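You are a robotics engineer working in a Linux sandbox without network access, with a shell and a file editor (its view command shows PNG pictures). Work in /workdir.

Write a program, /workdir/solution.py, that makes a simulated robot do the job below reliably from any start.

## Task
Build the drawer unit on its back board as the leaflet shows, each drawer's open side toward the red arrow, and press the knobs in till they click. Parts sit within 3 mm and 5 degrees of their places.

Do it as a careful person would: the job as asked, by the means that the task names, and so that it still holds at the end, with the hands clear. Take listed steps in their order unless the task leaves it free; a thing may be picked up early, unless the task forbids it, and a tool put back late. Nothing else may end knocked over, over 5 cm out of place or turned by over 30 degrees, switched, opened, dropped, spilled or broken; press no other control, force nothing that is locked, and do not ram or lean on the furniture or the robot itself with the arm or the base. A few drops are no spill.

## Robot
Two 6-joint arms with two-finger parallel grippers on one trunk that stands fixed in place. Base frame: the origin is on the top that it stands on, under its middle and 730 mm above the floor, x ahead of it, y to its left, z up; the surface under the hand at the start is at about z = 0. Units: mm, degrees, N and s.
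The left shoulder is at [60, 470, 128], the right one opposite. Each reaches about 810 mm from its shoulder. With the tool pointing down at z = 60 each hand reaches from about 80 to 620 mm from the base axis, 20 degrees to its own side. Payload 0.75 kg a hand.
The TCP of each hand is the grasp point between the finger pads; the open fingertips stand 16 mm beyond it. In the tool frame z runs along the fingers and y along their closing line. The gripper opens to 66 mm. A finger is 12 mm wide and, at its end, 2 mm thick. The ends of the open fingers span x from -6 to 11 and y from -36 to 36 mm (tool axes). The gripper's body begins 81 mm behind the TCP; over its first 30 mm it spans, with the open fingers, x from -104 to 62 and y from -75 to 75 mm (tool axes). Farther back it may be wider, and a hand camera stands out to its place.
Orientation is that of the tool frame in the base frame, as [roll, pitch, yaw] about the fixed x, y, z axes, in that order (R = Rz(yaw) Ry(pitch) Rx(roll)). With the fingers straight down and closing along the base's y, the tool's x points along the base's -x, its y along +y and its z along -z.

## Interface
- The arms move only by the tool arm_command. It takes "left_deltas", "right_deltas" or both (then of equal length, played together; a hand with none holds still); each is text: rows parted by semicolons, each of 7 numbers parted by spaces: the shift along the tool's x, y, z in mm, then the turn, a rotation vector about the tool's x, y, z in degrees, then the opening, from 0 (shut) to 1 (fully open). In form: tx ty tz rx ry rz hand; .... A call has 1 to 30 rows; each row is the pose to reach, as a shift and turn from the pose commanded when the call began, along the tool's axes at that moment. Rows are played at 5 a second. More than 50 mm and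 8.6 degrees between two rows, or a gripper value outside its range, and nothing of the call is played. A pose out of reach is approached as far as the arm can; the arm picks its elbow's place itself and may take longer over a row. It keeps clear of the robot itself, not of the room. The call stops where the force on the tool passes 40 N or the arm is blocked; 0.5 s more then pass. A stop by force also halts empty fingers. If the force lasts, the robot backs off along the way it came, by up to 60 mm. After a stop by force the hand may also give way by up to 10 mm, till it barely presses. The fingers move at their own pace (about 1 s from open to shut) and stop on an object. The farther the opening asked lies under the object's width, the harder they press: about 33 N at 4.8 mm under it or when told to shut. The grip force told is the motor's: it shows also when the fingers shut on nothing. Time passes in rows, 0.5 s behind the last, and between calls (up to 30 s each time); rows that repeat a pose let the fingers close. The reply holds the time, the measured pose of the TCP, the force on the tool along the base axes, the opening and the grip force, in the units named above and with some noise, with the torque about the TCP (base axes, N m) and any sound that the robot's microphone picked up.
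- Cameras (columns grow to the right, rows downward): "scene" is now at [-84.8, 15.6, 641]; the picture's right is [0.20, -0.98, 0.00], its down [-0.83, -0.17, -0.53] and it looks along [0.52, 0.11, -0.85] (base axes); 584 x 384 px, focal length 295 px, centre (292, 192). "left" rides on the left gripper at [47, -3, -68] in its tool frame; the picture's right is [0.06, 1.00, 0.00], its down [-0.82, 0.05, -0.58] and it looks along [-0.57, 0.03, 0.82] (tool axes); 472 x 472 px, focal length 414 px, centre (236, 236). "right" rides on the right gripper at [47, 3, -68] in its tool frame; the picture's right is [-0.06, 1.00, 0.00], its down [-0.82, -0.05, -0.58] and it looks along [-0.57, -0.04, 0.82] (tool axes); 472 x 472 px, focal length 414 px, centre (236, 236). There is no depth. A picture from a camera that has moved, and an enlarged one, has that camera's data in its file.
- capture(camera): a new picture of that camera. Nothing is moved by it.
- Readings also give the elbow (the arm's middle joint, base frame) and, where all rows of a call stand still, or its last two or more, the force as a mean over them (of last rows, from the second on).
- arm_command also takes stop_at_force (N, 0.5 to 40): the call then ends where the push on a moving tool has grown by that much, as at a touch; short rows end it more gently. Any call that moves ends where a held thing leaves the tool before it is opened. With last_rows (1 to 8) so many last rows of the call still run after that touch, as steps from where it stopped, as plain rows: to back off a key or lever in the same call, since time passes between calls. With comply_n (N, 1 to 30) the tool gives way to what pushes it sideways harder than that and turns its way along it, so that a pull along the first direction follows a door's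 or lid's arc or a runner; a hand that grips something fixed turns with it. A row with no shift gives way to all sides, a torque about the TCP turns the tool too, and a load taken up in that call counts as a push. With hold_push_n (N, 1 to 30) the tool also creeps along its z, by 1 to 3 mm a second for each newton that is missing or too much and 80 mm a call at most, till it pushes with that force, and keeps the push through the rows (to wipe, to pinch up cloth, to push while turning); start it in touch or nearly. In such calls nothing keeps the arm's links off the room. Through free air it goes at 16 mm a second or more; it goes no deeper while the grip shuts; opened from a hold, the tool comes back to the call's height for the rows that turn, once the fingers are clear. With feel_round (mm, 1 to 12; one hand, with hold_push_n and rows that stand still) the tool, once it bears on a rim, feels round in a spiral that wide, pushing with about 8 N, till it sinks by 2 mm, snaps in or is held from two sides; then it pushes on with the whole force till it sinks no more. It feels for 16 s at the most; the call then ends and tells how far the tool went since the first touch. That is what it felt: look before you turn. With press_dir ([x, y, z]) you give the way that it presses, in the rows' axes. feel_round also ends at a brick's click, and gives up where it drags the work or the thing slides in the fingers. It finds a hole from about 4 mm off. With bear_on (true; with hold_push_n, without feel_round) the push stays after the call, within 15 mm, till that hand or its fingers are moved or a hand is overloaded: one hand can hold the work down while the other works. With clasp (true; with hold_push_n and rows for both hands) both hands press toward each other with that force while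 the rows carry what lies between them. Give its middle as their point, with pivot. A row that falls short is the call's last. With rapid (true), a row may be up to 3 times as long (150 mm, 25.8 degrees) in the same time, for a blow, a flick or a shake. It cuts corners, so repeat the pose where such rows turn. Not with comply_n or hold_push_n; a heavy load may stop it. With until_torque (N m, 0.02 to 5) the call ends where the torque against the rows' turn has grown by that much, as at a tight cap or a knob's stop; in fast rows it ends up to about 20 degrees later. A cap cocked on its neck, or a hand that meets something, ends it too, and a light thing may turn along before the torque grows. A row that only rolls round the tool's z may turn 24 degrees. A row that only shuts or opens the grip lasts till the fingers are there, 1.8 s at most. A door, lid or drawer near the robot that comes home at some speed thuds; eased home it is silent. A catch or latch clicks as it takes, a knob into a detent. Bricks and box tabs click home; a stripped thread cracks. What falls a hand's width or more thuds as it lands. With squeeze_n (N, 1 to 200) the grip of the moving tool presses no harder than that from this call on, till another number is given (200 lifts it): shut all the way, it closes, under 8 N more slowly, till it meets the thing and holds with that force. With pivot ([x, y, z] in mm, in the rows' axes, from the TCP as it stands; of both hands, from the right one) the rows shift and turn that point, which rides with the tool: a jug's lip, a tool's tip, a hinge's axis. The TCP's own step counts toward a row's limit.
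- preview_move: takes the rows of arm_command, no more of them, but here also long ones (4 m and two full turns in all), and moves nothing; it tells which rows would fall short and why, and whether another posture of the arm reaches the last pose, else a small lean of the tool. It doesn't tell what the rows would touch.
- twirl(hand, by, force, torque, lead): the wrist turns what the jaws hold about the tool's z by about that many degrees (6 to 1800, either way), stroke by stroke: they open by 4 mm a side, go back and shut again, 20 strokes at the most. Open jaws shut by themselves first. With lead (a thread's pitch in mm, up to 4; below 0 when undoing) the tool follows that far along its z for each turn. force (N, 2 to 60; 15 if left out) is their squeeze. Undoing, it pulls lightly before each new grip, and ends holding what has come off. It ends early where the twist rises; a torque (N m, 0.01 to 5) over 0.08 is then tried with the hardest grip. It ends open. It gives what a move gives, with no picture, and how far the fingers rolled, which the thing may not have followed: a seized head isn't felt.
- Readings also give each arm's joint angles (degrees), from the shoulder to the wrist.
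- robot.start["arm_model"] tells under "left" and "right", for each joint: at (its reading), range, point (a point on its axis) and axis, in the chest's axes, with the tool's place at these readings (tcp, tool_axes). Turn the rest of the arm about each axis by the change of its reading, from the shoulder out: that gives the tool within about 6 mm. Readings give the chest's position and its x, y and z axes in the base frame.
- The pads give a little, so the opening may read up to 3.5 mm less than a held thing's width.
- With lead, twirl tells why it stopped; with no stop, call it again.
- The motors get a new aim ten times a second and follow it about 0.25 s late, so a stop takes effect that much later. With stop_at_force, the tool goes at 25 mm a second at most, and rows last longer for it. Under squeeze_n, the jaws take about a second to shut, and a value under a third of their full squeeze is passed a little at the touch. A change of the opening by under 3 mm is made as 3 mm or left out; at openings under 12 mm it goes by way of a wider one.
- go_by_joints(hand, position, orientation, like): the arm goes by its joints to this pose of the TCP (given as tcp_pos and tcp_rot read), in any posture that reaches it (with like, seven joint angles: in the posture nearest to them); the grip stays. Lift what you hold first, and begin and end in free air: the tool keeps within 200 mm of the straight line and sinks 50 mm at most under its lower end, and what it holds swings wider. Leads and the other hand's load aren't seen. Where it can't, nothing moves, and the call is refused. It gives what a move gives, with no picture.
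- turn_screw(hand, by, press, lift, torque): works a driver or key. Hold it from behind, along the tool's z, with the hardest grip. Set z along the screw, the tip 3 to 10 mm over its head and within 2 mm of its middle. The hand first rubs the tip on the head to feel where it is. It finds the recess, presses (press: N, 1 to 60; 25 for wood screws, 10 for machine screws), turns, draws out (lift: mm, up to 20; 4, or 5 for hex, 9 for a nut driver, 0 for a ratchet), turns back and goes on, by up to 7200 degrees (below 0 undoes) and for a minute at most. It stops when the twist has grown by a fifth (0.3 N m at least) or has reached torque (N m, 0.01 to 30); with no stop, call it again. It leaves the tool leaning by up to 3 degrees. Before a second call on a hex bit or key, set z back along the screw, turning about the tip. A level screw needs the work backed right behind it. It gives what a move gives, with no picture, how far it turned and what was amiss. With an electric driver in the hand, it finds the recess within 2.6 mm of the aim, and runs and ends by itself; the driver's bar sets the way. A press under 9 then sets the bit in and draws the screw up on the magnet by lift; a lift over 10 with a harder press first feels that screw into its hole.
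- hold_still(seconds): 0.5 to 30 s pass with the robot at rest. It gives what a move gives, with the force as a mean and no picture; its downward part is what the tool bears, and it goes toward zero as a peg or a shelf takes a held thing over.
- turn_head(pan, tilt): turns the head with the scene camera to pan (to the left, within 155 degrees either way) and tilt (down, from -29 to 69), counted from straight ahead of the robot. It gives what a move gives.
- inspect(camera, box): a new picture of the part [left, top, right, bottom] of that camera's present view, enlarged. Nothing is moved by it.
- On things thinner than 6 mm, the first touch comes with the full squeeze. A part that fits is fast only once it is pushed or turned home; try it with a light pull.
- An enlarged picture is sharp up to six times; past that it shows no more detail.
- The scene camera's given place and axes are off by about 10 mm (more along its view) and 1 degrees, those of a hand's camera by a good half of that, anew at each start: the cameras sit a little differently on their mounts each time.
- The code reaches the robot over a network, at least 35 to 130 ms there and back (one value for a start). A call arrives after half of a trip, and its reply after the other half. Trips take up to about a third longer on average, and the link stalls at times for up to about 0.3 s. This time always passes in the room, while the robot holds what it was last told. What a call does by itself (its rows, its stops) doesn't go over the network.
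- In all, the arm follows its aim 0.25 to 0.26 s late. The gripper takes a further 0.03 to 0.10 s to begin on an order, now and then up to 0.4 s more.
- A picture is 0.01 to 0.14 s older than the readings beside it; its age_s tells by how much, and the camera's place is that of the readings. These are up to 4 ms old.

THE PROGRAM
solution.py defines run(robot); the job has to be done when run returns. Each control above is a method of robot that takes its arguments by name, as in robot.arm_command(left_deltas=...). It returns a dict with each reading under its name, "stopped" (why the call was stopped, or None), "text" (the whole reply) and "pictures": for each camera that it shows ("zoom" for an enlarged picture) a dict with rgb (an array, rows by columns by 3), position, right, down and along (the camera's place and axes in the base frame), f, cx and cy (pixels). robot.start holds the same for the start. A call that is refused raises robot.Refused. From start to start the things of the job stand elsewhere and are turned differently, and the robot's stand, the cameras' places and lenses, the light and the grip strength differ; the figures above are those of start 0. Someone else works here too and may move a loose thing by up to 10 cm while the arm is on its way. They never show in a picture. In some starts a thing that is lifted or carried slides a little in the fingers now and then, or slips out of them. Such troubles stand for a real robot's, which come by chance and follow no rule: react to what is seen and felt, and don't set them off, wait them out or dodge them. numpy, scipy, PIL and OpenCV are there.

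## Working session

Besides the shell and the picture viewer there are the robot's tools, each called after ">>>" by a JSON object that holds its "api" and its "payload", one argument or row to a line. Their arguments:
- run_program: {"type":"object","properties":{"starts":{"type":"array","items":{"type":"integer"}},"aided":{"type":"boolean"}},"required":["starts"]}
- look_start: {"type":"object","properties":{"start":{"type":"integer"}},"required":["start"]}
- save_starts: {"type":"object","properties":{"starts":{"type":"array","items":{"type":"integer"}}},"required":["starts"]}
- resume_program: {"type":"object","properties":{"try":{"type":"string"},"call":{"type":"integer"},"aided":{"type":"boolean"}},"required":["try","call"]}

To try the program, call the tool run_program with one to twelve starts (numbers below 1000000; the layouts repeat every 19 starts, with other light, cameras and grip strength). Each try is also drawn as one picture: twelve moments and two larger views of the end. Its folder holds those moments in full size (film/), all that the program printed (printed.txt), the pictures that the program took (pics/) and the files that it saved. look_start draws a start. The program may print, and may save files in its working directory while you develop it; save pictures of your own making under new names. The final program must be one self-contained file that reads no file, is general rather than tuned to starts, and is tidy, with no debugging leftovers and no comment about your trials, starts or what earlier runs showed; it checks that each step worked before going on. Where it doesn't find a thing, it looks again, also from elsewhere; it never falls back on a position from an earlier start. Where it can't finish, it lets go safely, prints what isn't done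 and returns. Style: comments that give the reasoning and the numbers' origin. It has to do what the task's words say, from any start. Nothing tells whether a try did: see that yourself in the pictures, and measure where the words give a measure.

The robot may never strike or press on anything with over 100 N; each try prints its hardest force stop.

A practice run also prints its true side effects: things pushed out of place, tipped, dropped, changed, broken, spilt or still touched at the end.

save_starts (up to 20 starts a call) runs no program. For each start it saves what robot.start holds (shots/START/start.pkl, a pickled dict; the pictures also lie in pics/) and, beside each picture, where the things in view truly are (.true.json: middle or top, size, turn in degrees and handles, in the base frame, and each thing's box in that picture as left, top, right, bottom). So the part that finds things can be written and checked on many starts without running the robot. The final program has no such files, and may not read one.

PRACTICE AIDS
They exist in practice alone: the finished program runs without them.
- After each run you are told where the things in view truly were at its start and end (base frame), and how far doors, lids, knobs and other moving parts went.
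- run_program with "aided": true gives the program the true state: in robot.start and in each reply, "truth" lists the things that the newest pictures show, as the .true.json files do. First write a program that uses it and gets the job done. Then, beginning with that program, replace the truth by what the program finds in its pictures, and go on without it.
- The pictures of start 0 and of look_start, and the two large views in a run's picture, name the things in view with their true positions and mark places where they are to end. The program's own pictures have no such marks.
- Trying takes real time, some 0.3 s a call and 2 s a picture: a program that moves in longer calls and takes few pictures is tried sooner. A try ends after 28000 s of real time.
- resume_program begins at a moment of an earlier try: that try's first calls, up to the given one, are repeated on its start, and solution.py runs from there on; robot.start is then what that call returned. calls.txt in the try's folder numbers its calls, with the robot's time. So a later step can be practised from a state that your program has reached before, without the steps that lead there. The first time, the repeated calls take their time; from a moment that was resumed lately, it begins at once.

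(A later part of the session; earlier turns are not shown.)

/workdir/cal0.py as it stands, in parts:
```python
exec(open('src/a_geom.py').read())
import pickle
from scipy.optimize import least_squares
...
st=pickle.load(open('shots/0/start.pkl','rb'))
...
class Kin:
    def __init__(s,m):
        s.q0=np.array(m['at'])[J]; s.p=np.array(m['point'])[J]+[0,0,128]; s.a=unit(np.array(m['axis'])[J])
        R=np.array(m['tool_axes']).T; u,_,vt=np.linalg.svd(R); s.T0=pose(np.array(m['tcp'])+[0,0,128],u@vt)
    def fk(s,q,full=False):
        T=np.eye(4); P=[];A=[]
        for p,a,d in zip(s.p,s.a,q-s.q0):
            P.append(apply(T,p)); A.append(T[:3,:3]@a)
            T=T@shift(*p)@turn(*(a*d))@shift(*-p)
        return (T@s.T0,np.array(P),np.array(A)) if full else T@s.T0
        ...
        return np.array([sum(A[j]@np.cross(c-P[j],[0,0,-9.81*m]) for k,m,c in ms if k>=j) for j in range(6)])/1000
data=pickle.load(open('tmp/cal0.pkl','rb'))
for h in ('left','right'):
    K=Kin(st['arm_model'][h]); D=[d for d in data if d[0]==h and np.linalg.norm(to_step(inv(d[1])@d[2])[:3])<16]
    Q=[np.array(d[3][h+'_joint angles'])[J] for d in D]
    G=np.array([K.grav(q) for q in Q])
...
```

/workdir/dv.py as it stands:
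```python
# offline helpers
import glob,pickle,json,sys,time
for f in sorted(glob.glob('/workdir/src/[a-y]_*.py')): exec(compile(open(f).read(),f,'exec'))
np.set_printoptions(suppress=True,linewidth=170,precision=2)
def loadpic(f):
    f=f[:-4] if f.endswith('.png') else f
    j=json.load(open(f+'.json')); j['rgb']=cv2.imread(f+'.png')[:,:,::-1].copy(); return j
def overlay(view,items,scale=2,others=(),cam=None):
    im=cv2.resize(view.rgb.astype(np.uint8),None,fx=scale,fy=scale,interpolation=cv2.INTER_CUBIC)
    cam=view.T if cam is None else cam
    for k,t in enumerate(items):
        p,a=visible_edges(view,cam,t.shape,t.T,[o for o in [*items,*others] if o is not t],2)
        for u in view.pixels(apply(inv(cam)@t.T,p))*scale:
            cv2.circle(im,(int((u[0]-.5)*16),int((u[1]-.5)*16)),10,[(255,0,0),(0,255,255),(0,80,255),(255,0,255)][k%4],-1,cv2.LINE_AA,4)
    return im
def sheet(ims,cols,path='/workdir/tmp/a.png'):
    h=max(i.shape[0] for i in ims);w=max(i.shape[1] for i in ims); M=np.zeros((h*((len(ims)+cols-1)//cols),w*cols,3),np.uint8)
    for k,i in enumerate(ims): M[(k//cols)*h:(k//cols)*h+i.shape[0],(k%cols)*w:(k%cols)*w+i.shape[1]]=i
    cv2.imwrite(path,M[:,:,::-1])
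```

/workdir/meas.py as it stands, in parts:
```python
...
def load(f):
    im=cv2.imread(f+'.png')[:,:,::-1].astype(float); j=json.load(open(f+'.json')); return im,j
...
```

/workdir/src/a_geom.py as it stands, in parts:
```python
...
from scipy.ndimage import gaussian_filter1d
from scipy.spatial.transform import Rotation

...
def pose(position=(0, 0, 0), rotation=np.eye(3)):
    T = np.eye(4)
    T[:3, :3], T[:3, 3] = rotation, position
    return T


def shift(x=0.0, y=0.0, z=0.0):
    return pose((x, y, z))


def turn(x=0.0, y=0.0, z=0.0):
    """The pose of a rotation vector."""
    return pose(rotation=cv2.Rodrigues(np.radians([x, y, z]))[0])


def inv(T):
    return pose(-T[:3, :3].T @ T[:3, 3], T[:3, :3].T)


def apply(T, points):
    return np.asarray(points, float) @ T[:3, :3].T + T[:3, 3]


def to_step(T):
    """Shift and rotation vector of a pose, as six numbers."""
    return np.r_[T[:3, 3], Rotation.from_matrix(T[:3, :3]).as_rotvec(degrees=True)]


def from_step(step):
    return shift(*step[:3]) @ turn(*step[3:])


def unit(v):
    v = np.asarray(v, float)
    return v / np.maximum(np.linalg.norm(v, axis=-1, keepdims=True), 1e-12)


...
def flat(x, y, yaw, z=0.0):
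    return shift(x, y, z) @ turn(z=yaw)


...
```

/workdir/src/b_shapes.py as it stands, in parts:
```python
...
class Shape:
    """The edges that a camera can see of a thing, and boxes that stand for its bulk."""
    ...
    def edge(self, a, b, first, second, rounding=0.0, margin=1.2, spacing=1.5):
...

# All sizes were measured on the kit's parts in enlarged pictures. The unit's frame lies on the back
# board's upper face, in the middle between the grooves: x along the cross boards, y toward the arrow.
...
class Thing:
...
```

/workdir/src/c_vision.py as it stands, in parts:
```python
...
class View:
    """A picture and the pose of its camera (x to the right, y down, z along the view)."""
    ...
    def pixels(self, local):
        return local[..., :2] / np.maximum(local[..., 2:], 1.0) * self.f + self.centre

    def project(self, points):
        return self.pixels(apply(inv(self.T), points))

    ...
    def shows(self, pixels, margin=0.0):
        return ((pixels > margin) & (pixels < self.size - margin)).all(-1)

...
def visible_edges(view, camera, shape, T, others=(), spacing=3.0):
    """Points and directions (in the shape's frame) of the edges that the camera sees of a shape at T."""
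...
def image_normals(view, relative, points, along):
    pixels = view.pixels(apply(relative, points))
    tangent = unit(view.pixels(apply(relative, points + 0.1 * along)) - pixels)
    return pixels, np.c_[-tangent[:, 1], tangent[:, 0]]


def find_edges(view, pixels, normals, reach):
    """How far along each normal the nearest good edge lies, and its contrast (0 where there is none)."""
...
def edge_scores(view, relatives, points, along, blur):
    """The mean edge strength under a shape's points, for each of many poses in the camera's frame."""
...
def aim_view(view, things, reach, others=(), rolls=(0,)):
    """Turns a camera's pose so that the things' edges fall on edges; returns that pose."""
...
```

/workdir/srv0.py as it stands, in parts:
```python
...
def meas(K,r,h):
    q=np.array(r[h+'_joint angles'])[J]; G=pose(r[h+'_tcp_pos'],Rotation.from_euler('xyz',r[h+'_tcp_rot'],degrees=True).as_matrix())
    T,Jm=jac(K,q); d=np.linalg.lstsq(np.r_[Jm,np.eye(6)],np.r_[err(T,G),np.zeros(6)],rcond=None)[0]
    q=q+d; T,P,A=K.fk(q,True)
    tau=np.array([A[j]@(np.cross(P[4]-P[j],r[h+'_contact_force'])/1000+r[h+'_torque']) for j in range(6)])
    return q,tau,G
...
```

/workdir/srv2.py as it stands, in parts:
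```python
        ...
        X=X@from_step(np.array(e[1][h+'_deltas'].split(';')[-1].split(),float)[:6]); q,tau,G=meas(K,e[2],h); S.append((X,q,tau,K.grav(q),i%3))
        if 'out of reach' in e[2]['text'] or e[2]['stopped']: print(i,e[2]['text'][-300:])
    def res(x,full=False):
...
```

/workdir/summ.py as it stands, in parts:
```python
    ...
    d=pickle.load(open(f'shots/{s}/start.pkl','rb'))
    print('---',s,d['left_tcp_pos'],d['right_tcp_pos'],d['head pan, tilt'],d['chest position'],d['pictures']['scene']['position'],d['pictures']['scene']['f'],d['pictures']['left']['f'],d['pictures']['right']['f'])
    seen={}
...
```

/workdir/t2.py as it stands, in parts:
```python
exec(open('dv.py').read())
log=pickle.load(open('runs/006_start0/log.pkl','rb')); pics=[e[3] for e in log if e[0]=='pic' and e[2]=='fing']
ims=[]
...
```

View /workdir/tmp/a.png

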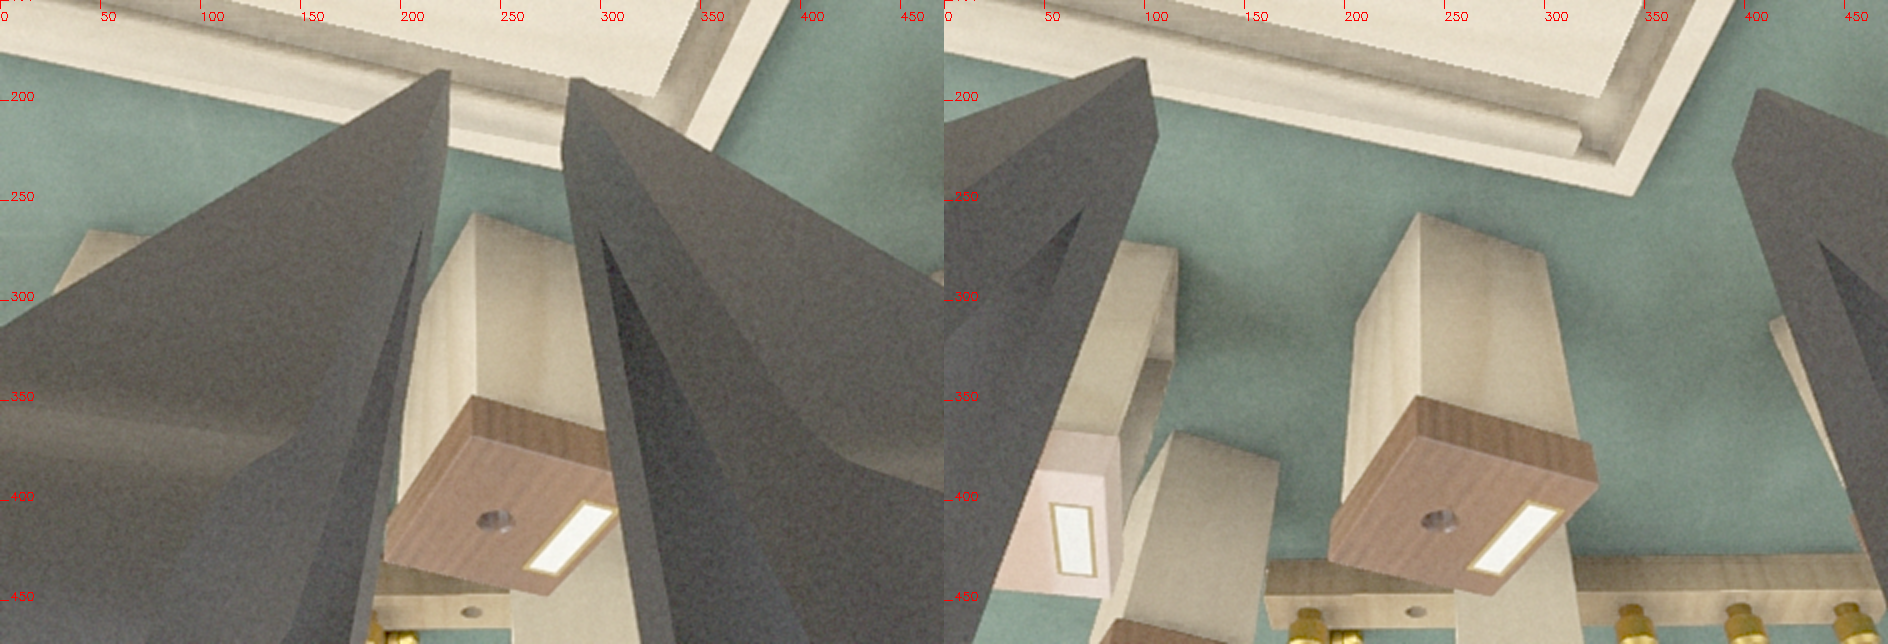

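```bash
cd /workdir && cat > t3.py <<'E'
exec(open('dv.py').read())
exec(open('cal0.py').read().split("data=pickle")[0].split("import pickle")[1])
log=pickle.load(open('runs/006_start0/log.pkl','rb')); fp=[(View(e[3]),e[4]['left_grip_width']) for e in log if e[0]=='pic' and e[2]=='fing']
fp=[(v,w) for (v,_),w in zip(fp,[0,6.6,13.2,19.8,33,49.5,66])]
data=pickle.load(open('tmp/cal0.pkl','rb')); h='left'
K=Kin(st['arm_model'][h]); D=[d for d in data if d[0]==h and np.linalg.norm(to_step(inv(d[1])@d[2])[:3])<12.3]
Q=[np.array(d[3][h+'_joint angles'])[J] for d in D]
M0=from_step(np.mean([to_step(inv(K.fk(q))@d[1]) for q,d in zip(Q,D)],0)); print('M0',M0)
def calres(x):
    R=[]
    for q,d in zip(Q,D):
        T=from_step(np.r_[x[12:14],0,0,0,x[14]])@K.fk(q+x[:6])@inv(K.fk(q))@d[1]@from_step(x[6:12])
        R.append(to_step(inv(T)@d[2])*[1,1,1,4,4,4])
    return np.r_[np.ravel(R)*2,x[:12]*.05,x[12:15]*1]
man={2:dict(A=[(225,185),(285,189)],B=[(223.5,222),(281,226)],C=[(178,460),(321,460)],E=[(60,279),(440,275)]),6:dict(A=[(101,179),(406,194)],B=[(107,218),(394,232)])}
def fpts(y): return dict(A=y[0:3],B=y[3:6],C=y[6:9],A2=y[9:12],E=y[12:15])
def place(P,w,s): return np.array([P[0],s*(P[1]+w/2),P[2]])
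def res0(x):
    R=[calres(x[:15])]; M=M0@from_step(x[6:12]); F=fpts(x[15:])
    for k,m in man.items():
        V,w=fp[k]
        for n,us in m.items():
            for s,u in zip((-1,1),us):
                if n in 'AB': R.append(V.pixels(apply(inv(M),place(F[n],w,s)))-u)
    return np.r_[np.concatenate(R),x[15:]*1e-3,x[16]*3,x[19]*3]
r=least_squares(res0,np.zeros(30),loss='soft_l1'); x=r.x; print(x[:6],x[6:12],x[15:21])
M=M0@from_step(x[6:12]); V,w=fp[2]
def hit(u,y):
    ray=M[:3,:3]@np.r_[(np.array(u)-236)/V.f,1]; return M[:3,3]+ray*(y-M[1,3])/ray[1]
def atz(u,z):
    ray=M[:3,:3]@np.r_[(np.array(u)-236)/V.f,1]; return M[:3,3]+ray*(z-M[2,3])/ray[2]
def tri(u1,u2):
    f=lambda P:np.r_[V.pixels(apply(inv(M),place(P,w,-1)))-u1,V.pixels(apply(inv(M),place(P,w,1)))-u2]
    return least_squares(f,[0,0,-10.]).x
# lines: intersect planes of left and mirrored right
def plane(ua,ub,s,w):
    ra,rb=[M[:3,:3]@np.r_[(np.array(u)-236)/V.f,1] for u in (ua,ub)]; n=np.cross(ra,rb); o=M[:3,3].copy()
    n=n*[1,s,1]; o=o*[1,s,1]-[0,w/2,0]; return np.r_[n,-n@o]
def line(p1,p2,z):
    return np.r_[np.linalg.solve([p1[:2],p2[:2]],[-p1[3]-p1[2]*z,-p2[3]-p2[2]*z]),z]
x[21:24]=line(plane((223.5,222),(178,460),-1,13.2),plane((107,218),(19,460),-1,66),-30)
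pa,pb=plane((218,185),(0,313),-1,13.2),plane((95,179),(0,211),-1,66)
x[24:27]=line(pa,pb,x[17]); x[27:30]=line(pa,pb,-20); print(x[15:].reshape(-1,3))
def edges(y,w,s):
    F=fpts(y); P=[];Dd=[]
    for a,b,n in (('A','B',8),('B','C',30),('A2','E',30)):
        pa,pb=place(F[a],w,s),place(F[b],w,s); t=np.linspace(.15,.9,n)[:,None]; P.append(pa+t*(pb-pa)); Dd.append(np.tile(unit(pb-pa),(n,1)))
    return np.concatenate(P),np.concatenate(Dd)
for reach in (8,5,3,2):
    M=M0@from_step(x[6:12]); ms=[]
    for V,w in fp[1:]:
        for s in (-1,1):
            P,Dd=edges(x[15:],w,s); u,n=image_normals(V,inv(M),P,Dd); o,c=find_edges(V,u,n,reach); ok=(c>10)&V.shows(u,5); ms.append((V,w,s,ok,(u+o[:,None]*n)[ok],n[ok]))
    x0=x.copy()
    def res(x):
        M=inv(M0@from_step(x[6:12]))
        return np.concatenate([calres(x[:15])]+[((V.pixels(apply(M,edges(x[15:30],w+x[30+i//2],s)[0][ok]))-u)*n).sum(1) for i,(V,w,s,ok,u,n) in enumerate(ms)]+[(x[15:30]-x0[15:30])*.1,x[30:]*[1,1,1,1,1,10],[(x[23]+30)*9,(x[29]+20)*9,(x[26]-x[17])*9]])
    r=least_squares(res,np.r_[x[:30],np.zeros(6)],loss='soft_l1',f_scale=.3); x=r.x[:30]; print(r.x[30:],np.median(abs(r.fun[len(Q)*6+15:])))
print(x[:6],x[6:12]); print(x[15:].reshape(-1,3)); print(M0@from_step(x[6:12]))
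E
python3 t3.py
```

```text
M0 [[  0.06  -0.82  -0.57  47.52]
 [  1.     0.05   0.03  -2.82]
 [ -0.    -0.57   0.82 -69.38]
 [  0.     0.     0.     1.  ]]
[ 0.32  0.02  0.    0.04 -1.21 -3.66] [-3.12 -7.45  2.59 -0.45 -0.42  0.05] [ 8.89 -0.02 15.99 -0.89  0.02 15.85]
[[  8.89  -0.02  15.99]
 [ -0.89   0.02  15.85]
 [-21.37   6.   -30.  ]
 [  8.69   1.77  15.99]
 [ 16.95  16.35 -20.  ]]
[-0.56 -0.19  0.18  0.   -0.5   0.01] 0.1652931857086748
[-0.56 -0.18  0.2   0.02 -0.48  0.  ] 0.14593250517256395
[-0.56 -0.18  0.22  0.01 -0.48  0.  ] 0.13343399700813668
[-0.57 -0.18  0.22  0.01 -0.48  0.  ] 0.13485946844511237
[ 0.31  0.01  0.    0.05 -1.2  -3.7 ] [-3.17 -7.41  2.62 -0.44 -0.39  0.05]
[[ 10.16   0.02  16.  ]
 [ -1.07  -0.11  15.8 ]
 [-17.45   4.5  -30.  ]
 [  8.9    1.44  16.  ]
 [ 15.76  18.03 -20.  ]]
[[  0.05  -0.81  -0.58  51.88]
 [  1.     0.05   0.03  -6.24]
 [  0.    -0.58   0.81 -62.98]
 [  0.     0.     0.     1.  ]]
```

```bash
cd /workdir && cat > src/d_arm.py <<'E'


# ---------------------------------------------------------------- one arm
JOINTS = [0, 1, 3, 4, 5, 6]         # of the seven readings, the third never moves
# The joints' servo, measured by comparing commands with readings: degrees of give for each N m,
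# degrees of sag for each N m of the arm's own weight, and the degrees by which friction holds a joint back.
GIVE = np.array([0.3, 0.46, 0.28, 1.1, 0.7, 4.0])
SAG = np.array([0.0, -0.14, -0.105, -1.0, -0.5, 0.0])
FRICTION = np.array([0.2, 0.68, 0.55, 0.22, 0.3, 0.38])
FULL_OPENING = 66.0
TIP = 16.0                          # the fingertips beyond the TCP


def finger_shape(opening):
    """The fingers' outlines as the hand's camera sees them, in the tool's frame (triangulated in its pictures)."""
    shape, to_camera = Shape(), unit([1, 0, -1])
    for s in (1, -1):
        def at(x, y, z):
            return [x, s * (y + opening / 2), z]
        shape.edge(at(10, 0, TIP), at(-1.1, -0.1, 15.8), to_camera, to_camera, spacing=0.5)
        shape.edge(at(-1.1, -0.1, 15.8), at(-17.45, 4.5, -30), to_camera, to_camera, spacing=1)
        shape.edge(at(8.9, 1.44, TIP), at(15.76, 18.03, -20), to_camera, to_camera, spacing=0.6)
    return shape


def hand_shape(opening):
    """Boxes round the fingers, which widen toward their roots, and round the gripper's body."""
    shape = Shape()
    for s in (1, -1):
        for z in np.arange(TIP, -60, -6.0):
            back = TIP - z + 6
            shape.box([-1.5 - 0.36 * back, s * (opening / 2 + 0.09 * (back - 6)), z],
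                      [10 + 0.2 * back, s * (opening / 2 + min(2 + 0.46 * back, 23)), z - 6])
    return shape.box([-25, -78, -62], [25, 78, -112]).box([-104, -35, -81], [25, 35, -190])


class Arm:
    """Knows where a hand truly is, and what to command to bring it somewhere."""

    def __init__(self, side, start):
        model, chest = start["arm_model"][side], np.array(start["chest position"])
        self.side = side
        self.zero, self.limits = np.array(model["at"])[JOINTS], np.array(model["range"])[JOINTS]
        self.points, self.axes = np.array(model["point"])[JOINTS] + chest, unit(np.array(model["axis"])[JOINTS])
        self.home = pose(model["tcp"] + chest, Rotation.from_matrix(np.array(model["tool_axes"]).T).as_matrix())
        self.shoulder = self.points[1]
        self.offsets = np.zeros(6)          # true joint angles less their readings
        self.command, self.aim_opening, self.held = None, FULL_OPENING, None
        self.read(start, lost=True)
        self.given_mount = inv(self.reading) @ View(start["pictures"][side]).given
        self.mount = self.given_mount       # the camera in the tool's frame

    def chain(self, q):
        """The tool's pose, and a point and the axis of each joint."""
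        R, p, points, axes = np.eye(3), np.zeros(3), [], []
        for point, axis, angle in zip(self.points, self.axes, np.radians(q - self.zero)):
            points.append(R @ point + p)
            axes.append(R @ axis)
            R = R @ cv2.Rodrigues(axis * angle)[0]
            p = points[-1] - R @ point
        return pose(p, R) @ self.home, np.array(points), np.array(axes)

    def toward(self, q, goal):
        """How the tool moves with the joints (base axes), and how far it is from a goal."""
        T, points, axes = self.chain(q)
        twist = np.degrees(cv2.Rodrigues(goal[:3, :3] @ T[:3, :3].T)[0].ravel())
        return np.r_[np.radians(np.cross(axes, T[:3, 3] - points)).T, axes.T], np.r_[goal[:3, 3] - T[:3, 3], twist]

    def solve(self, goal, q, margin=4.0):
        """The joint readings near q at which the tool is truly at the goal, or None."""
        q = q + self.offsets
        for _ in range(25):
            slopes, miss = self.toward(q, goal)
            if abs(miss).max() < 0.003:
                q = q - self.offsets
                inside = (q > self.limits[:, 0] + margin).all() and (q < self.limits[:, 1] - margin).all()
                return q if inside else None
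            step = np.linalg.solve(slopes.T @ slopes + 1e-5 * np.eye(6), slopes.T @ miss)
            q = q + step * min(1.0, 25 / abs(step).max())
        return None

    def sag(self, q):
        """What to add to a command so that the arm comes to rest at q under its own weight."""
        T, p, axes = self.chain(q)
        middles = [p[1] + 0.7 * (p[2] - p[1]), (p[2] + p[3]) / 2, (p[3] + p[4]) / 2, p[4], apply(T, [-10, 0, -115])]
        weights = np.array([7.7, 3.1, 4.0, 1.1, 5.9])       # N, as usual for an arm of this size
        moments = [axes[j] @ sum(np.cross(m - p[j], [0, 0, -w]) for m, w in zip(middles[max(j - 1, 0):],
                                                                              weights[max(j - 1, 0):]))
                   for j in range(6)]
        return SAG * np.array(moments) / 1000

    def read(self, reply, lost=False):
        """Takes in a reply. After a stop the robot's own commanded pose is lost and has to be reckoned anew."""
        key = self.side + "_"
        self.reading = pose(reply[key + "tcp_pos"], Rotation.from_euler("xyz", reply[key + "tcp_rot"], True).as_matrix())
        self.force, self.opening = np.array(reply[key + "contact_force"]), reply[key + "grip_width"]
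        # The joints are told to 0.1 degrees only; the tool's position, told to 0.1 mm, refines them.
        q = np.array(reply[key + "joint angles"])[JOINTS]
        slopes, miss = self.toward(q, self.reading)
        self.q = q + np.linalg.solve(slopes.T @ slopes + np.eye(6), slopes.T @ miss)
        # The force told is what the motors strain against, so it shows how far the command lies ahead.
        _, points, axes = self.chain(self.q)
        strain = (axes * (np.cross(points[4] - points, self.force) / 1000 + reply[key + "torque"])).sum(1)
        guess = self.chain(self.q + self.sag(self.q) - GIVE * strain)[0]
        if lost:
            self.command = guess
        else:
            self.command = self.command @ from_step(0.06 * to_step(inv(self.command) @ guess))

    def tool_at(self, q):
        return self.chain(q + self.offsets)[0]

    @property
    def tool(self):
        return self.tool_at(self.q)

    def path(self, goals, q=None, pace=1.0):
        """Joint readings, a row apart, along straight lines through the goals; None if out of reach."""
        q = self.q if q is None else q
        here, path = self.tool_at(q), []
        for goal in goals:
            shifting = goal[:3, 3] - here[:3, 3]
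            turning = to_step(inv(here) @ goal)[3:]
            # Well inside the 50 mm and 8.6 degrees that a row may take, to leave room for easing in and out.
            count = int(np.ceil(max(np.linalg.norm(shifting) / 36, np.linalg.norm(turning) / 6.2, 0.1) / pace))
            for k in range(1, count + 1):
                part = k / count - 0.2 * np.sin(2 * np.pi * k / count) / (2 * np.pi)
                last, q = q, self.solve(shift(*(part * shifting)) @ here @ turn(*(part * turning)), q)
                if q is None or abs(q - last).max() > 20:
                    return None
                path.append(q)
            here = goal
        return path

    def aims(self, path, settle=True):
        """Joint commands for a path: each joint is led by its friction, then left without strain so as not to creep."""
        aims, lead = [], np.zeros(6)
        for before, q in zip([self.q] + path, path):
            lead = np.clip(lead + (q - before) / 0.06, -1, 1)
            aims.append(q + self.sag(q) + FRICTION * lead)
        return aims + [aims[-1], path[-1] + self.sag(path[-1])] if settle else aims

    def rows(self, aims):
        """The text of rows for joint commands; the last of them becomes the commanded pose."""
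        poses = [self.chain(aim)[0] for aim in aims]
        steps = [to_step(inv(self.command) @ T) for T in poses]
        self.command = poses[-1]
        return ";".join(" ".join("%.3f" % v for v in [*step, self.aim_opening / FULL_OPENING]) for step in steps)
E
cat > src/e_rig.py <<'E'


# ---------------------------------------------------------------- the robot as a whole
class Trouble(Exception):
    """A step did not work."""


class Rig:
    """Both arms and the cameras, with the calibration that ties them to the things on the table."""

    def __init__(self, robot):
        self.robot = robot
        self.left, self.right = self.arms = [Arm(side, robot.start) for side in ("left", "right")]
        self.scene = View(robot.start["pictures"]["scene"])
        self.sightings, self.finger_fits = [], {}

    def send(self, arm, aims, **options):
        """Plays joint commands; returns whether they were played to the end."""
        for first in range(0, len(aims), 30):
            rows = {arm.side + "_deltas": arm.rows(aims[first:first + 30])}
            reply = self.robot.arm_command(**rows, **options)
            cut = bool(reply["stopped"]) or "out of reach" in reply["text"]
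            for each in self.arms:
                each.read(reply, lost=each is arm and (cut or "hold_push_n" in options))
            if cut:
                return False
        return True

    def move(self, arm, *goals, pace=1.0, settle=True, **options):
        path = arm.path(goals, pace=pace)
        if path is None:
            raise Trouble("the %s hand can't reach a pose" % arm.side)
        return self.send(arm, arm.aims(path, settle), **options)

    def grip(self, arm, opening, **options):
        arm.aim_opening = opening
        here = arm.solve(arm.tool, arm.q, margin=-5)
        self.send(arm, [here + arm.sag(here)] * 6, **options)

    def hand_view(self, arm, box=None):
        reply = self.robot.capture(camera=arm.side) if box is None else self.robot.inspect(camera=arm.side, box=box)
        view = View(reply["pictures"][arm.side if box is None else "zoom"])
        # The picture tells the camera's pose by the readings at that moment, more finely than a move's reply.
        slopes, miss = arm.toward(arm.q, view.given @ inv(arm.given_mount))
        view.q = arm.q = arm.q + np.linalg.solve(slopes.T @ slopes + 1e-4 * np.eye(6), slopes.T @ miss)
        view.T = arm.tool @ arm.mount
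        return view

    def scene_view(self, points):
        """An enlarged scene picture that holds the points."""
        pixels = self.scene.project(points)
        low, high = np.clip([pixels.min(0) - 3, pixels.max(0) + 3], 0, self.scene.size)
        reply = self.robot.inspect(camera="scene", box=[int(v) for v in (*low, *high)])
        return View(reply["pictures"]["zoom"], self.scene.T)

    def fit_fingers(self, arm, view, opening):
        """Where the camera sits on the hand, from the fingers in its picture."""
        fingers = Thing("fingers", finger_shape(opening), np.eye(4))
        points, along = visible_edges(view, arm.given_mount, fingers.shape, fingers.T)
        steps = np.arange(-12, 12.1, 1.5)
        trials = [arm.given_mount @ shift(x, y, z) for x in np.arange(-12, 12.1, 0.75)
                  for y in np.arange(-12, 12.1, 0.75) for z in steps]
        scores = edge_scores(view, np.linalg.inv(trials), points[::3], along[::3], 2.0)
        best = trials[scores.argmax()]
        fit = Fit([(view, fingers.shape, lambda x: (best @ from_step(x), fingers.T), ())], [5, 5, 5, 0.8, 0.8, 0.8])
        if fit.share > 0.6:
            self.finger_fits.setdefault(arm.side, []).append((best @ from_step(fit.x), fit.covariance))
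        return fit

    def sight(self, arm, view, landmark, things, others=(), reach=12):
        """Fits a hand picture to things that belong to a landmark, and keeps that for the calibration."""
        others = [*others, Thing("hand", hand_shape(arm.opening), view.T @ inv(arm.mount))]
        start = aim_view(view, things, reach, others, rolls=np.arange(-(reach // 12), reach // 12 + 1) * 1.5)
        links = [(view, t.shape, lambda x, t=t: (start @ from_step(x), t.T), [o for o in [*things, *others] if o is not t])
                 for t in things]
        fit = Fit(links, [10, 10, 10, 3, 3, 3], (10, 7, 4, 2.5, 1.5))
        if fit.share > 0.6 and fit.hits.sum() > 120:
            view.T = start @ from_step(fit.x)
            self.sightings.append((arm, view.q, landmark, inv(landmark.T) @ view.T, fit.covariance))
        return fit

    def calibrate(self):
        """Joint offsets, camera mounts and the landmarks' places on the table that explain all sightings best."""
        marks = list({id(s[2]): s[2] for s in self.sightings}.values())
        places = [mark.T for mark in marks]
        slack = np.diag([0.5, 0.5, 0.5, 0.1, 0.1, 0.1]) ** 2        # what play in the joints leaves unexplained
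        whiten = [np.linalg.inv(np.linalg.cholesky(s[4] + slack)) for s in self.sightings]
        # The interface tells of 2 to 6 degrees at the hand, and of 5 mm and half a degree for a mount.
        spread = np.array([0.6, 0.6, 1.0, 1.5, 1.5, 3.0, 5, 5, 5, 0.6, 0.6, 0.6])

        def misses(x):
            parts = [x[:24] / np.tile(spread, 2), x[24:] / 100]
            for k, arm in enumerate(self.arms):
                arm.offsets, arm.mount = x[12 * k:12 * k + 6], arm.given_mount @ from_step(x[12 * k + 6:12 * k + 12])
                for mount, covariance in self.finger_fits.get(arm.side, []):
                    parts.append(np.linalg.solve(np.linalg.cholesky(covariance + slack / 9), to_step(inv(mount) @ arm.mount)))
            for k, mark in enumerate(marks):
                mark.T = places[k] @ flat(*x[24 + 3 * k:27 + 3 * k])
            for (arm, q, mark, camera, _), weight in zip(self.sightings, whiten):
                parts.append(weight @ to_step(inv(mark.T @ camera) @ arm.tool_at(q) @ arm.mount))
            return np.concatenate(parts)

        start = np.concatenate([np.r_[arm.offsets, to_step(inv(arm.given_mount) @ arm.mount)] for arm in self.arms])
        result = least_squares(misses, np.r_[start, np.zeros(3 * len(marks))], loss="soft_l1", f_scale=2, max_nfev=12)
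        return misses(result.x)
E
sed -i 's/^from scipy.spatial.transform import Rotation/from scipy.optimize import least_squares\nfrom scipy.spatial.transform import Rotation/' src/a_geom.py
cat > t4.py <<'E'
exec(open('dv.py').read())
class R: pass
ims=[]
for s in range(19):
    r=R(); r.start=pickle.load(open(f'shots/{s}/start.pkl','rb')); rig=Rig(r)
    for arm in rig.arms:
        t0=time.time(); V=View(r.start['pictures'][arm.side]); f=rig.fit_fingers(arm,V,66)
        M=rig.finger_fits[arm.side][-1][0] if f.share>.6 else arm.given_mount
        print(s,arm.side,round(f.share,2),f.hits,to_step(inv(arm.given_mount)@M),f.error if s<2 else '',arm.given_mount[:3,3],round(time.time()-t0,1))
        if f.share<.7: ims.append(overlay(V,[Thing('f',finger_shape(66),np.eye(4))],1,cam=M))
if ims: sheet(ims[:8],4)
E
python3 t4.py
```

```text
0 left 0.99 [166] [-4.42 -7.15  3.32 -0.46 -0.12  0.03] [0.31 0.27 0.11 0.18 0.18 0.06] [ 48.21  -2.11 -69.6 ] 0.5
0 right 1.0 [178] [ 1.62 -5.83 -2.53  0.01 -0.1  -0.07] [0.31 0.28 0.11 0.18 0.18 0.06] [ 46.69   2.86 -69.32] 0.4
1 left 0.91 [153] [-2.94 -5.46  5.38 -0.99  0.88  0.25] [0.28 0.26 0.11 0.18 0.17 0.05] [ 46.79  -3.47 -69.62] 0.4
1 right 0.93 [171] [ 0.73 -3.37 -2.68  0.02 -0.3   0.33] [0.36 0.34 0.11 0.22 0.2  0.05] [ 47.18   3.13 -69.32] 0.4
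2 left 0.91 [159] [-5.51 -4.96  0.65  0.01  0.38 -0.77]  [ 47.81  -3.59 -69.72] 0.4
2 right 0.97 [180] [ 2.25 -0.81 -9.55 -0.06 -0.22 -0.43]  [ 47.08   3.37 -69.61] 0.4
3 left 0.52 [93] [0. 0. 0. 0. 0. 0.]  [ 48.09  -2.61 -69.69] 0.4
3 right 0.98 [163] [ 4.84 -2.72  2.29 -0.04 -0.26 -0.11]  [ 46.8    2.85 -69.63] 0.4
4 left 0.98 [173] [ 2.4   3.34 -2.57  0.05  0.21 -0.26]  [ 45.92  -2.91 -69.63] 0.4
4 right 0.98 [169] [ 4.15 -1.14  2.22 -0.42 -0.26 -0.02]  [ 47.4    2.57 -69.61] 0.4
5 left 0.79 [134] [-0.71 -1.85  3.84 -0.27  0.1  -0.51]  [ 47.48  -3.22 -69.19] 0.4
5 right 0.99 [159] [ 1.11 -2.89  6.46 -0.97  0.29 -0.54]  [ 46.78   3.16 -69.31] 0.4
6 left 0.96 [185] [ -4.58  -1.   -12.15  -0.4    0.35   0.46]  [ 46.38  -3.67 -69.51] 0.4
6 right 0.92 [141] [ 0.8  -3.2   8.35 -0.41 -0.41 -0.6 ]  [ 47.38   2.85 -69.6 ] 0.4
7 left 0.99 [156] [-3.86 -3.63  6.18 -0.28  0.97 -0.12]  [ 46.42  -2.4  -68.94] 0.4
7 right 0.95 [167] [-2.93 -0.96 -2.92  0.18 -0.61 -0.62]  [ 46.94   2.68 -69.07] 0.4
8 left 0.82 [149] [ 0.21  0.24 -9.65 -0.07 -0.45  0.99]  [ 43.59  -1.64 -65.26] 0.4
8 right 0.46 [85] [0. 0. 0. 0. 0. 0.]  [ 46.98   2.75 -69.41] 0.4
9 left 0.98 [176] [-2.43 -3.95 -1.68 -0.45  1.02 -0.17]  [ 47.18  -1.98 -69.29] 0.4
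9 right 0.96 [153] [ 3.65 -1.81  6.35  0.16 -0.03 -0.11]  [ 46.87   2.46 -69.1 ] 0.4
10 left 1.0 [172] [ 5.38 -1.01 -3.87 -0.18 -0.01 -0.01]  [ 48.1   -2.86 -69.32] 0.4
10 right 1.0 [149] [ 7.53  1.67  5.72 -0.38  0.09  0.15]  [ 46.82   2.85 -69.55] 0.4
11 left 0.37 [67] [0. 0. 0. 0. 0. 0.]  [ 48.    -3.66 -69.43] 0.4
11 right 0.92 [161] [ 3.34 -1.05  0.23 -0.36 -0.53 -0.54]  [ 47.16   3.06 -69.39] 0.4
12 left 0.87 [144] [ 5.94 -5.16 -0.13 -0.03  0.5   0.25]  [ 47.    -1.94 -69.5 ] 0.4
12 right 0.85 [152] [ 2.68  1.92 -2.67  0.15 -0.15  0.15]  [ 46.91   2.6  -69.29] 0.4
13 left 0.88 [162] [-5.64 -3.84 -5.17  0.09  0.41  0.05]  [ 46.18  -3.28 -69.31] 0.4
13 right 0.9 [162] [ 0.62 -4.71 -4.33  0.01 -0.41 -0.02]  [ 47.3    2.76 -69.32] 0.4
14 left 0.94 [131] [-0.58  2.28 12.69 -0.29  0.39  0.31]  [ 47.7   -3.75 -69.53] 0.4
14 right 0.96 [137] [-3.17 -2.73 10.98 -0.3  -0.21 -0.89]  [ 47.41   3.09 -69.52] 0.4
15 left 0.98 [155] [ 8.3   0.67 -0.29  0.09  0.38  0.44]  [ 47.41  -3.75 -69.24] 0.5
15 right 0.94 [148] [-4.45  1.4   2.97 -0.65 -0.44 -1.04]  [ 47.16   2.95 -69.49] 0.4
16 left 0.29 [53] [0. 0. 0. 0. 0. 0.]  [ 46.11  -2.99 -69.63] 0.4
16 right 0.62 [115] [-2.6   0.11 -8.75  0.33  0.66 -0.57]  [ 47.16   2.8  -69.28] 0.4
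17 left 0.47 [80] [0. 0. 0. 0. 0. 0.]  [ 47.16  -3.72 -69.28] 0.4
17 right 0.86 [159] [ 5.21  2.93 -6.42 -0.54 -0.26 -0.38]  [ 47.31   3.09 -69.42] 0.4
18 left 0.95 [169] [-3.87  5.27 -0.64  0.05  0.28  0.21]  [ 47.71  -2.67 -69.42] 0.4
18 right 0.91 [165] [ 0.55 -5.66 -4.22  0.29 -0.68 -0.42]  [ 46.62   2.73 -69.25] 0.4
```

```bash
cd /workdir && ls && wc -l src/*.py && cat src/a_geom.py src/b_shapes.py
```

```text
cal0.py
devlib.py
dv.py
exp.py
meas.py
mont.py
pics
rp.sh
runs
shots
solution.py
src
srv0.py
srv1.py
srv2.py
start0
summ.py
t1.py
t2.py
t3.py
t4.py
tmp
vis0.py
   65 src/a_geom.py
  123 src/b_shapes.py
  190 src/c_vision.py
  148 src/d_arm.py
  105 src/e_rig.py
  631 total
import numpy as np
import cv2
from scipy.ndimage import gaussian_filter1d
from scipy.optimize import least_squares
from scipy.spatial.transform import Rotation

# ---------------------------------------------------------------- poses
# A pose is a 4 x 4 matrix; lengths are in mm, angles in degrees.


def pose(position=(0, 0, 0), rotation=np.eye(3)):
    T = np.eye(4)
    T[:3, :3], T[:3, 3] = rotation, position
    return T


def shift(x=0.0, y=0.0, z=0.0):
    return pose((x, y, z))


def turn(x=0.0, y=0.0, z=0.0):
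    """The pose of a rotation vector."""
    return pose(rotation=cv2.Rodrigues(np.radians([x, y, z]))[0])


def inv(T):
    return pose(-T[:3, :3].T @ T[:3, 3], T[:3, :3].T)


def apply(T, points):
    return np.asarray(points, float) @ T[:3, :3].T + T[:3, 3]


def to_step(T):
    """Shift and rotation vector of a pose, as six numbers."""
    return np.r_[T[:3, 3], Rotation.from_matrix(T[:3, :3]).as_rotvec(degrees=True)]


def from_step(step):
    return shift(*step[:3]) @ turn(*step[3:])


def unit(v):
    v = np.asarray(v, float)
    return v / np.maximum(np.linalg.norm(v, axis=-1, keepdims=True), 1e-12)


def wrap(angle):
    return (angle + 180.0) % 360.0 - 180.0


def heading(T):
    return np.degrees(np.arctan2(T[1, 0], T[0, 0]))


def lean(T):
    """How far the z axis of a pose stands off the vertical."""
    return np.degrees(np.arccos(np.clip(T[2, 2], -1, 1)))


def flat(x, y, yaw, z=0.0):
    return shift(x, y, z) @ turn(z=yaw)


DOWN = turn(y=180)      # the tool pointing down, its camera looking along the base's x


# ---------------------------------------------------------------- the kit's shapes
class Shape:
    """The edges that a camera can see of a thing, and boxes that stand for its bulk."""

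    def __init__(self):
        self.samples = np.zeros((0, 13))    # point, direction, the two faces' normals, rounding
        self.boxes = []

    def edge(self, a, b, first, second, rounding=0.0, margin=1.2, spacing=1.5):
        a, b = np.array(a, float), np.array(b, float)
        length = np.linalg.norm(b - a)
        margin = min(margin, 0.35 * length)
        along = np.linspace(margin, length - margin, max(2, int(length / spacing)))
        rest = np.r_[unit(b - a), first, second, rounding]
        rows = np.c_[a + along[:, None] * rest[:3], np.tile(rest, (len(along), 1))]
        self.samples = np.r_[self.samples, rows]
        return self

    def prism(self, outline, low, high, frame=np.eye(4), rounding=0.0):
        """The edges of an anticlockwise outline, drawn out along the frame's z."""
        corners = np.array(outline, float)
        sides = unit(np.roll(corners, -1, 0) - corners)
        normals = np.c_[sides[:, 1], -sides[:, 0], 0 * sides[:, 0]] @ frame[:3, :3].T
        for i, (a, b) in enumerate(zip(corners, np.roll(corners, -1, 0))):
            for z, up in ((low, -1), (high, 1)):
                self.edge(apply(frame, [*a, z]), apply(frame, [*b, z]), normals[i], up * frame[:3, 2], rounding)
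            if sides[i - 1, 0] * sides[i, 1] > sides[i - 1, 1] * sides[i, 0]:       # an outer corner
                self.edge(apply(frame, [*a, low]), apply(frame, [*a, high]), normals[i - 1], normals[i], rounding)
        return self

    def mark(self, outline, z):
        """A figure that is painted on a face that looks up."""
        for a, b in zip(outline, outline[1:] + outline[:1]):
            self.edge([*a, z], [*b, z], UP, UP, margin=0.8, spacing=1.0)
        return self

    def ring(self, x, y, z, radius, count=24):
        angles = np.radians(np.arange(count) * 360 / count)
        out, zero = np.c_[np.cos(angles), np.sin(angles), 0 * angles], np.zeros((count, 1))
        rows = np.c_[[x, y, z] + radius * out, np.cross(UP, out), zero + UP, zero + UP, zero]
        self.samples = np.r_[self.samples, rows]
        return self

    def box(self, low, high):
        self.boxes.append(np.sort(np.array([low, high], float), axis=0))
        return self


def rectangle(x, y, middle=(0, 0)):
    return [(middle[0] + i * x, middle[1] + j * y) for i, j in ((-1, -1), (1, -1), (1, 1), (-1, 1))]


UP = np.array([0.0, 0.0, 1.0])

# All sizes were measured on the kit's parts in enlarged pictures. The unit's frame lies on the back
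# board's upper face, in the middle between the grooves: x along the cross boards, y toward the arrow.
BACK_THICK, GROOVE_DEPTH, WALL_TOP = 18.0, 8.0, 75.0
SIDE_X, CROSS_Y, DIVIDER_X = 99.0, 57.0, 32.0
PLAY = 0.25             # on each side of a board in its groove
ARROW = (0.0, 83.6, 0.0)


def back_board_shape():
    shape = Shape().prism(rectangle(115, 92.5, (0, 12.5)), -BACK_THICK, 0, rounding=0.6)
    inner, outer, end = SIDE_X - 6 - PLAY, SIDE_X + 6 + PLAY, 71 + PLAY
    near, far = CROSS_Y - 6 - PLAY, CROSS_Y + 6 + PLAY
    for s in (1, -1):
        shape.edge([s * outer, -end, 0], [s * outer, end, 0], UP, [-s, 0, 0])
        shape.edge([s * inner, -near, 0], [s * inner, near, 0], UP, [s, 0, 0])
        shape.edge([-inner, s * near, 0], [inner, s * near, 0], UP, [0, s, 0])
        shape.edge([-inner, s * far, 0], [inner, s * far, 0], UP, [0, -s, 0])
        for t in (1, -1):
            shape.edge([s * inner, t * end, 0], [s * outer, t * end, 0], UP, [0, -t, 0])
            shape.edge([s * inner, t * far, 0], [s * inner, t * end, 0], UP, [s, 0, 0])
        shape.box([s * outer, -80, -GROOVE_DEPTH], [s * 115, 105, 0])
        shape.box([-inner, s * far, -GROOVE_DEPTH], [inner, s * end, 0])
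    shape.box([-115, end, -GROOVE_DEPTH], [115, 105, 0]).box([-115, -80, -GROOVE_DEPTH], [115, -end, 0])
    shape.box([-inner, -near, -GROOVE_DEPTH], [inner, near, 0])
    shape.box([-115, -80, -BACK_THICK], [115, 105, -GROOVE_DEPTH])
    return shape.mark([(-17.3, 76.5), (17.3, 76.5), (0, 97.7)], 0)


# A board's frame lies in the middle of its lower edge: x along it, z up, its grooves on the side of +y.
def grooved_shape(length, grooves):
    outline = [(-length / 2, -6), (length / 2, -6), (length / 2, 6)]
    for middle, width in sorted(grooves, reverse=True):
        a, b = middle + width / 2 + PLAY, middle - width / 2 - PLAY
        outline += [(a, 6), (a, 2.25), (b, 2.25), (b, 6)]
    shape = Shape().prism(outline + [(-length / 2, 6)], 0, 83, rounding=0.6)
    ends = [p[0] for p in outline[2:] if p[1] == 6] + [-length / 2]
    for a, b in zip(ends[::2], ends[1::2]):
        shape.box([a, 2.25, 0], [b, 6, 83])
    return shape.box([-length / 2, -6, 0], [length / 2, 2.25, 83])


def divider_shape(length, slots, from_top):
    """A 6 mm board with slots through half its height."""
    half, lower, upper, shape = length / 2, [], [], Shape()
    cuts = [x + s * (3 + PLAY) for x in slots for s in (-1, 1)]
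    for a, b in zip(cuts[::2], cuts[1::2]):
        if from_top:
            upper = [(b, 75), (b, 37.25), (a, 37.25), (a, 75)] + upper
        else:
            lower += [(a, 0), (a, 37.75), (b, 37.75), (b, 0)]
    for a, b in zip([-half] + cuts[1::2], cuts[::2] + [half]):
        shape.box([a, -3, 0], [b, 3, 75])
    shape.box([-half, -3, 0 if from_top else 37.75], [half, 3, 37.25 if from_top else 75])
    outline = [(-half, 0)] + lower + [(half, 0), (half, 75)] + upper + [(-half, 75)]
    return shape.prism(outline, -3, 3, turn(x=90), rounding=0.6)


BACK_BOARD = back_board_shape()
SIDE_BOARD = grooved_shape(142, [(-CROSS_Y, 12), (0, 6), (CROSS_Y, 12)])
CROSS_BOARD = grooved_shape(193, [(-DIVIDER_X, 6), (DIVIDER_X, 6)])
LONG_DIVIDER = divider_shape(193, [-DIVIDER_X, DIVIDER_X], True)
SHORT_DIVIDER = divider_shape(109, [0], False)


class Thing:
    def __init__(self, name, shape, T):
        self.name, self.shape, self.T = name, shape, T
```

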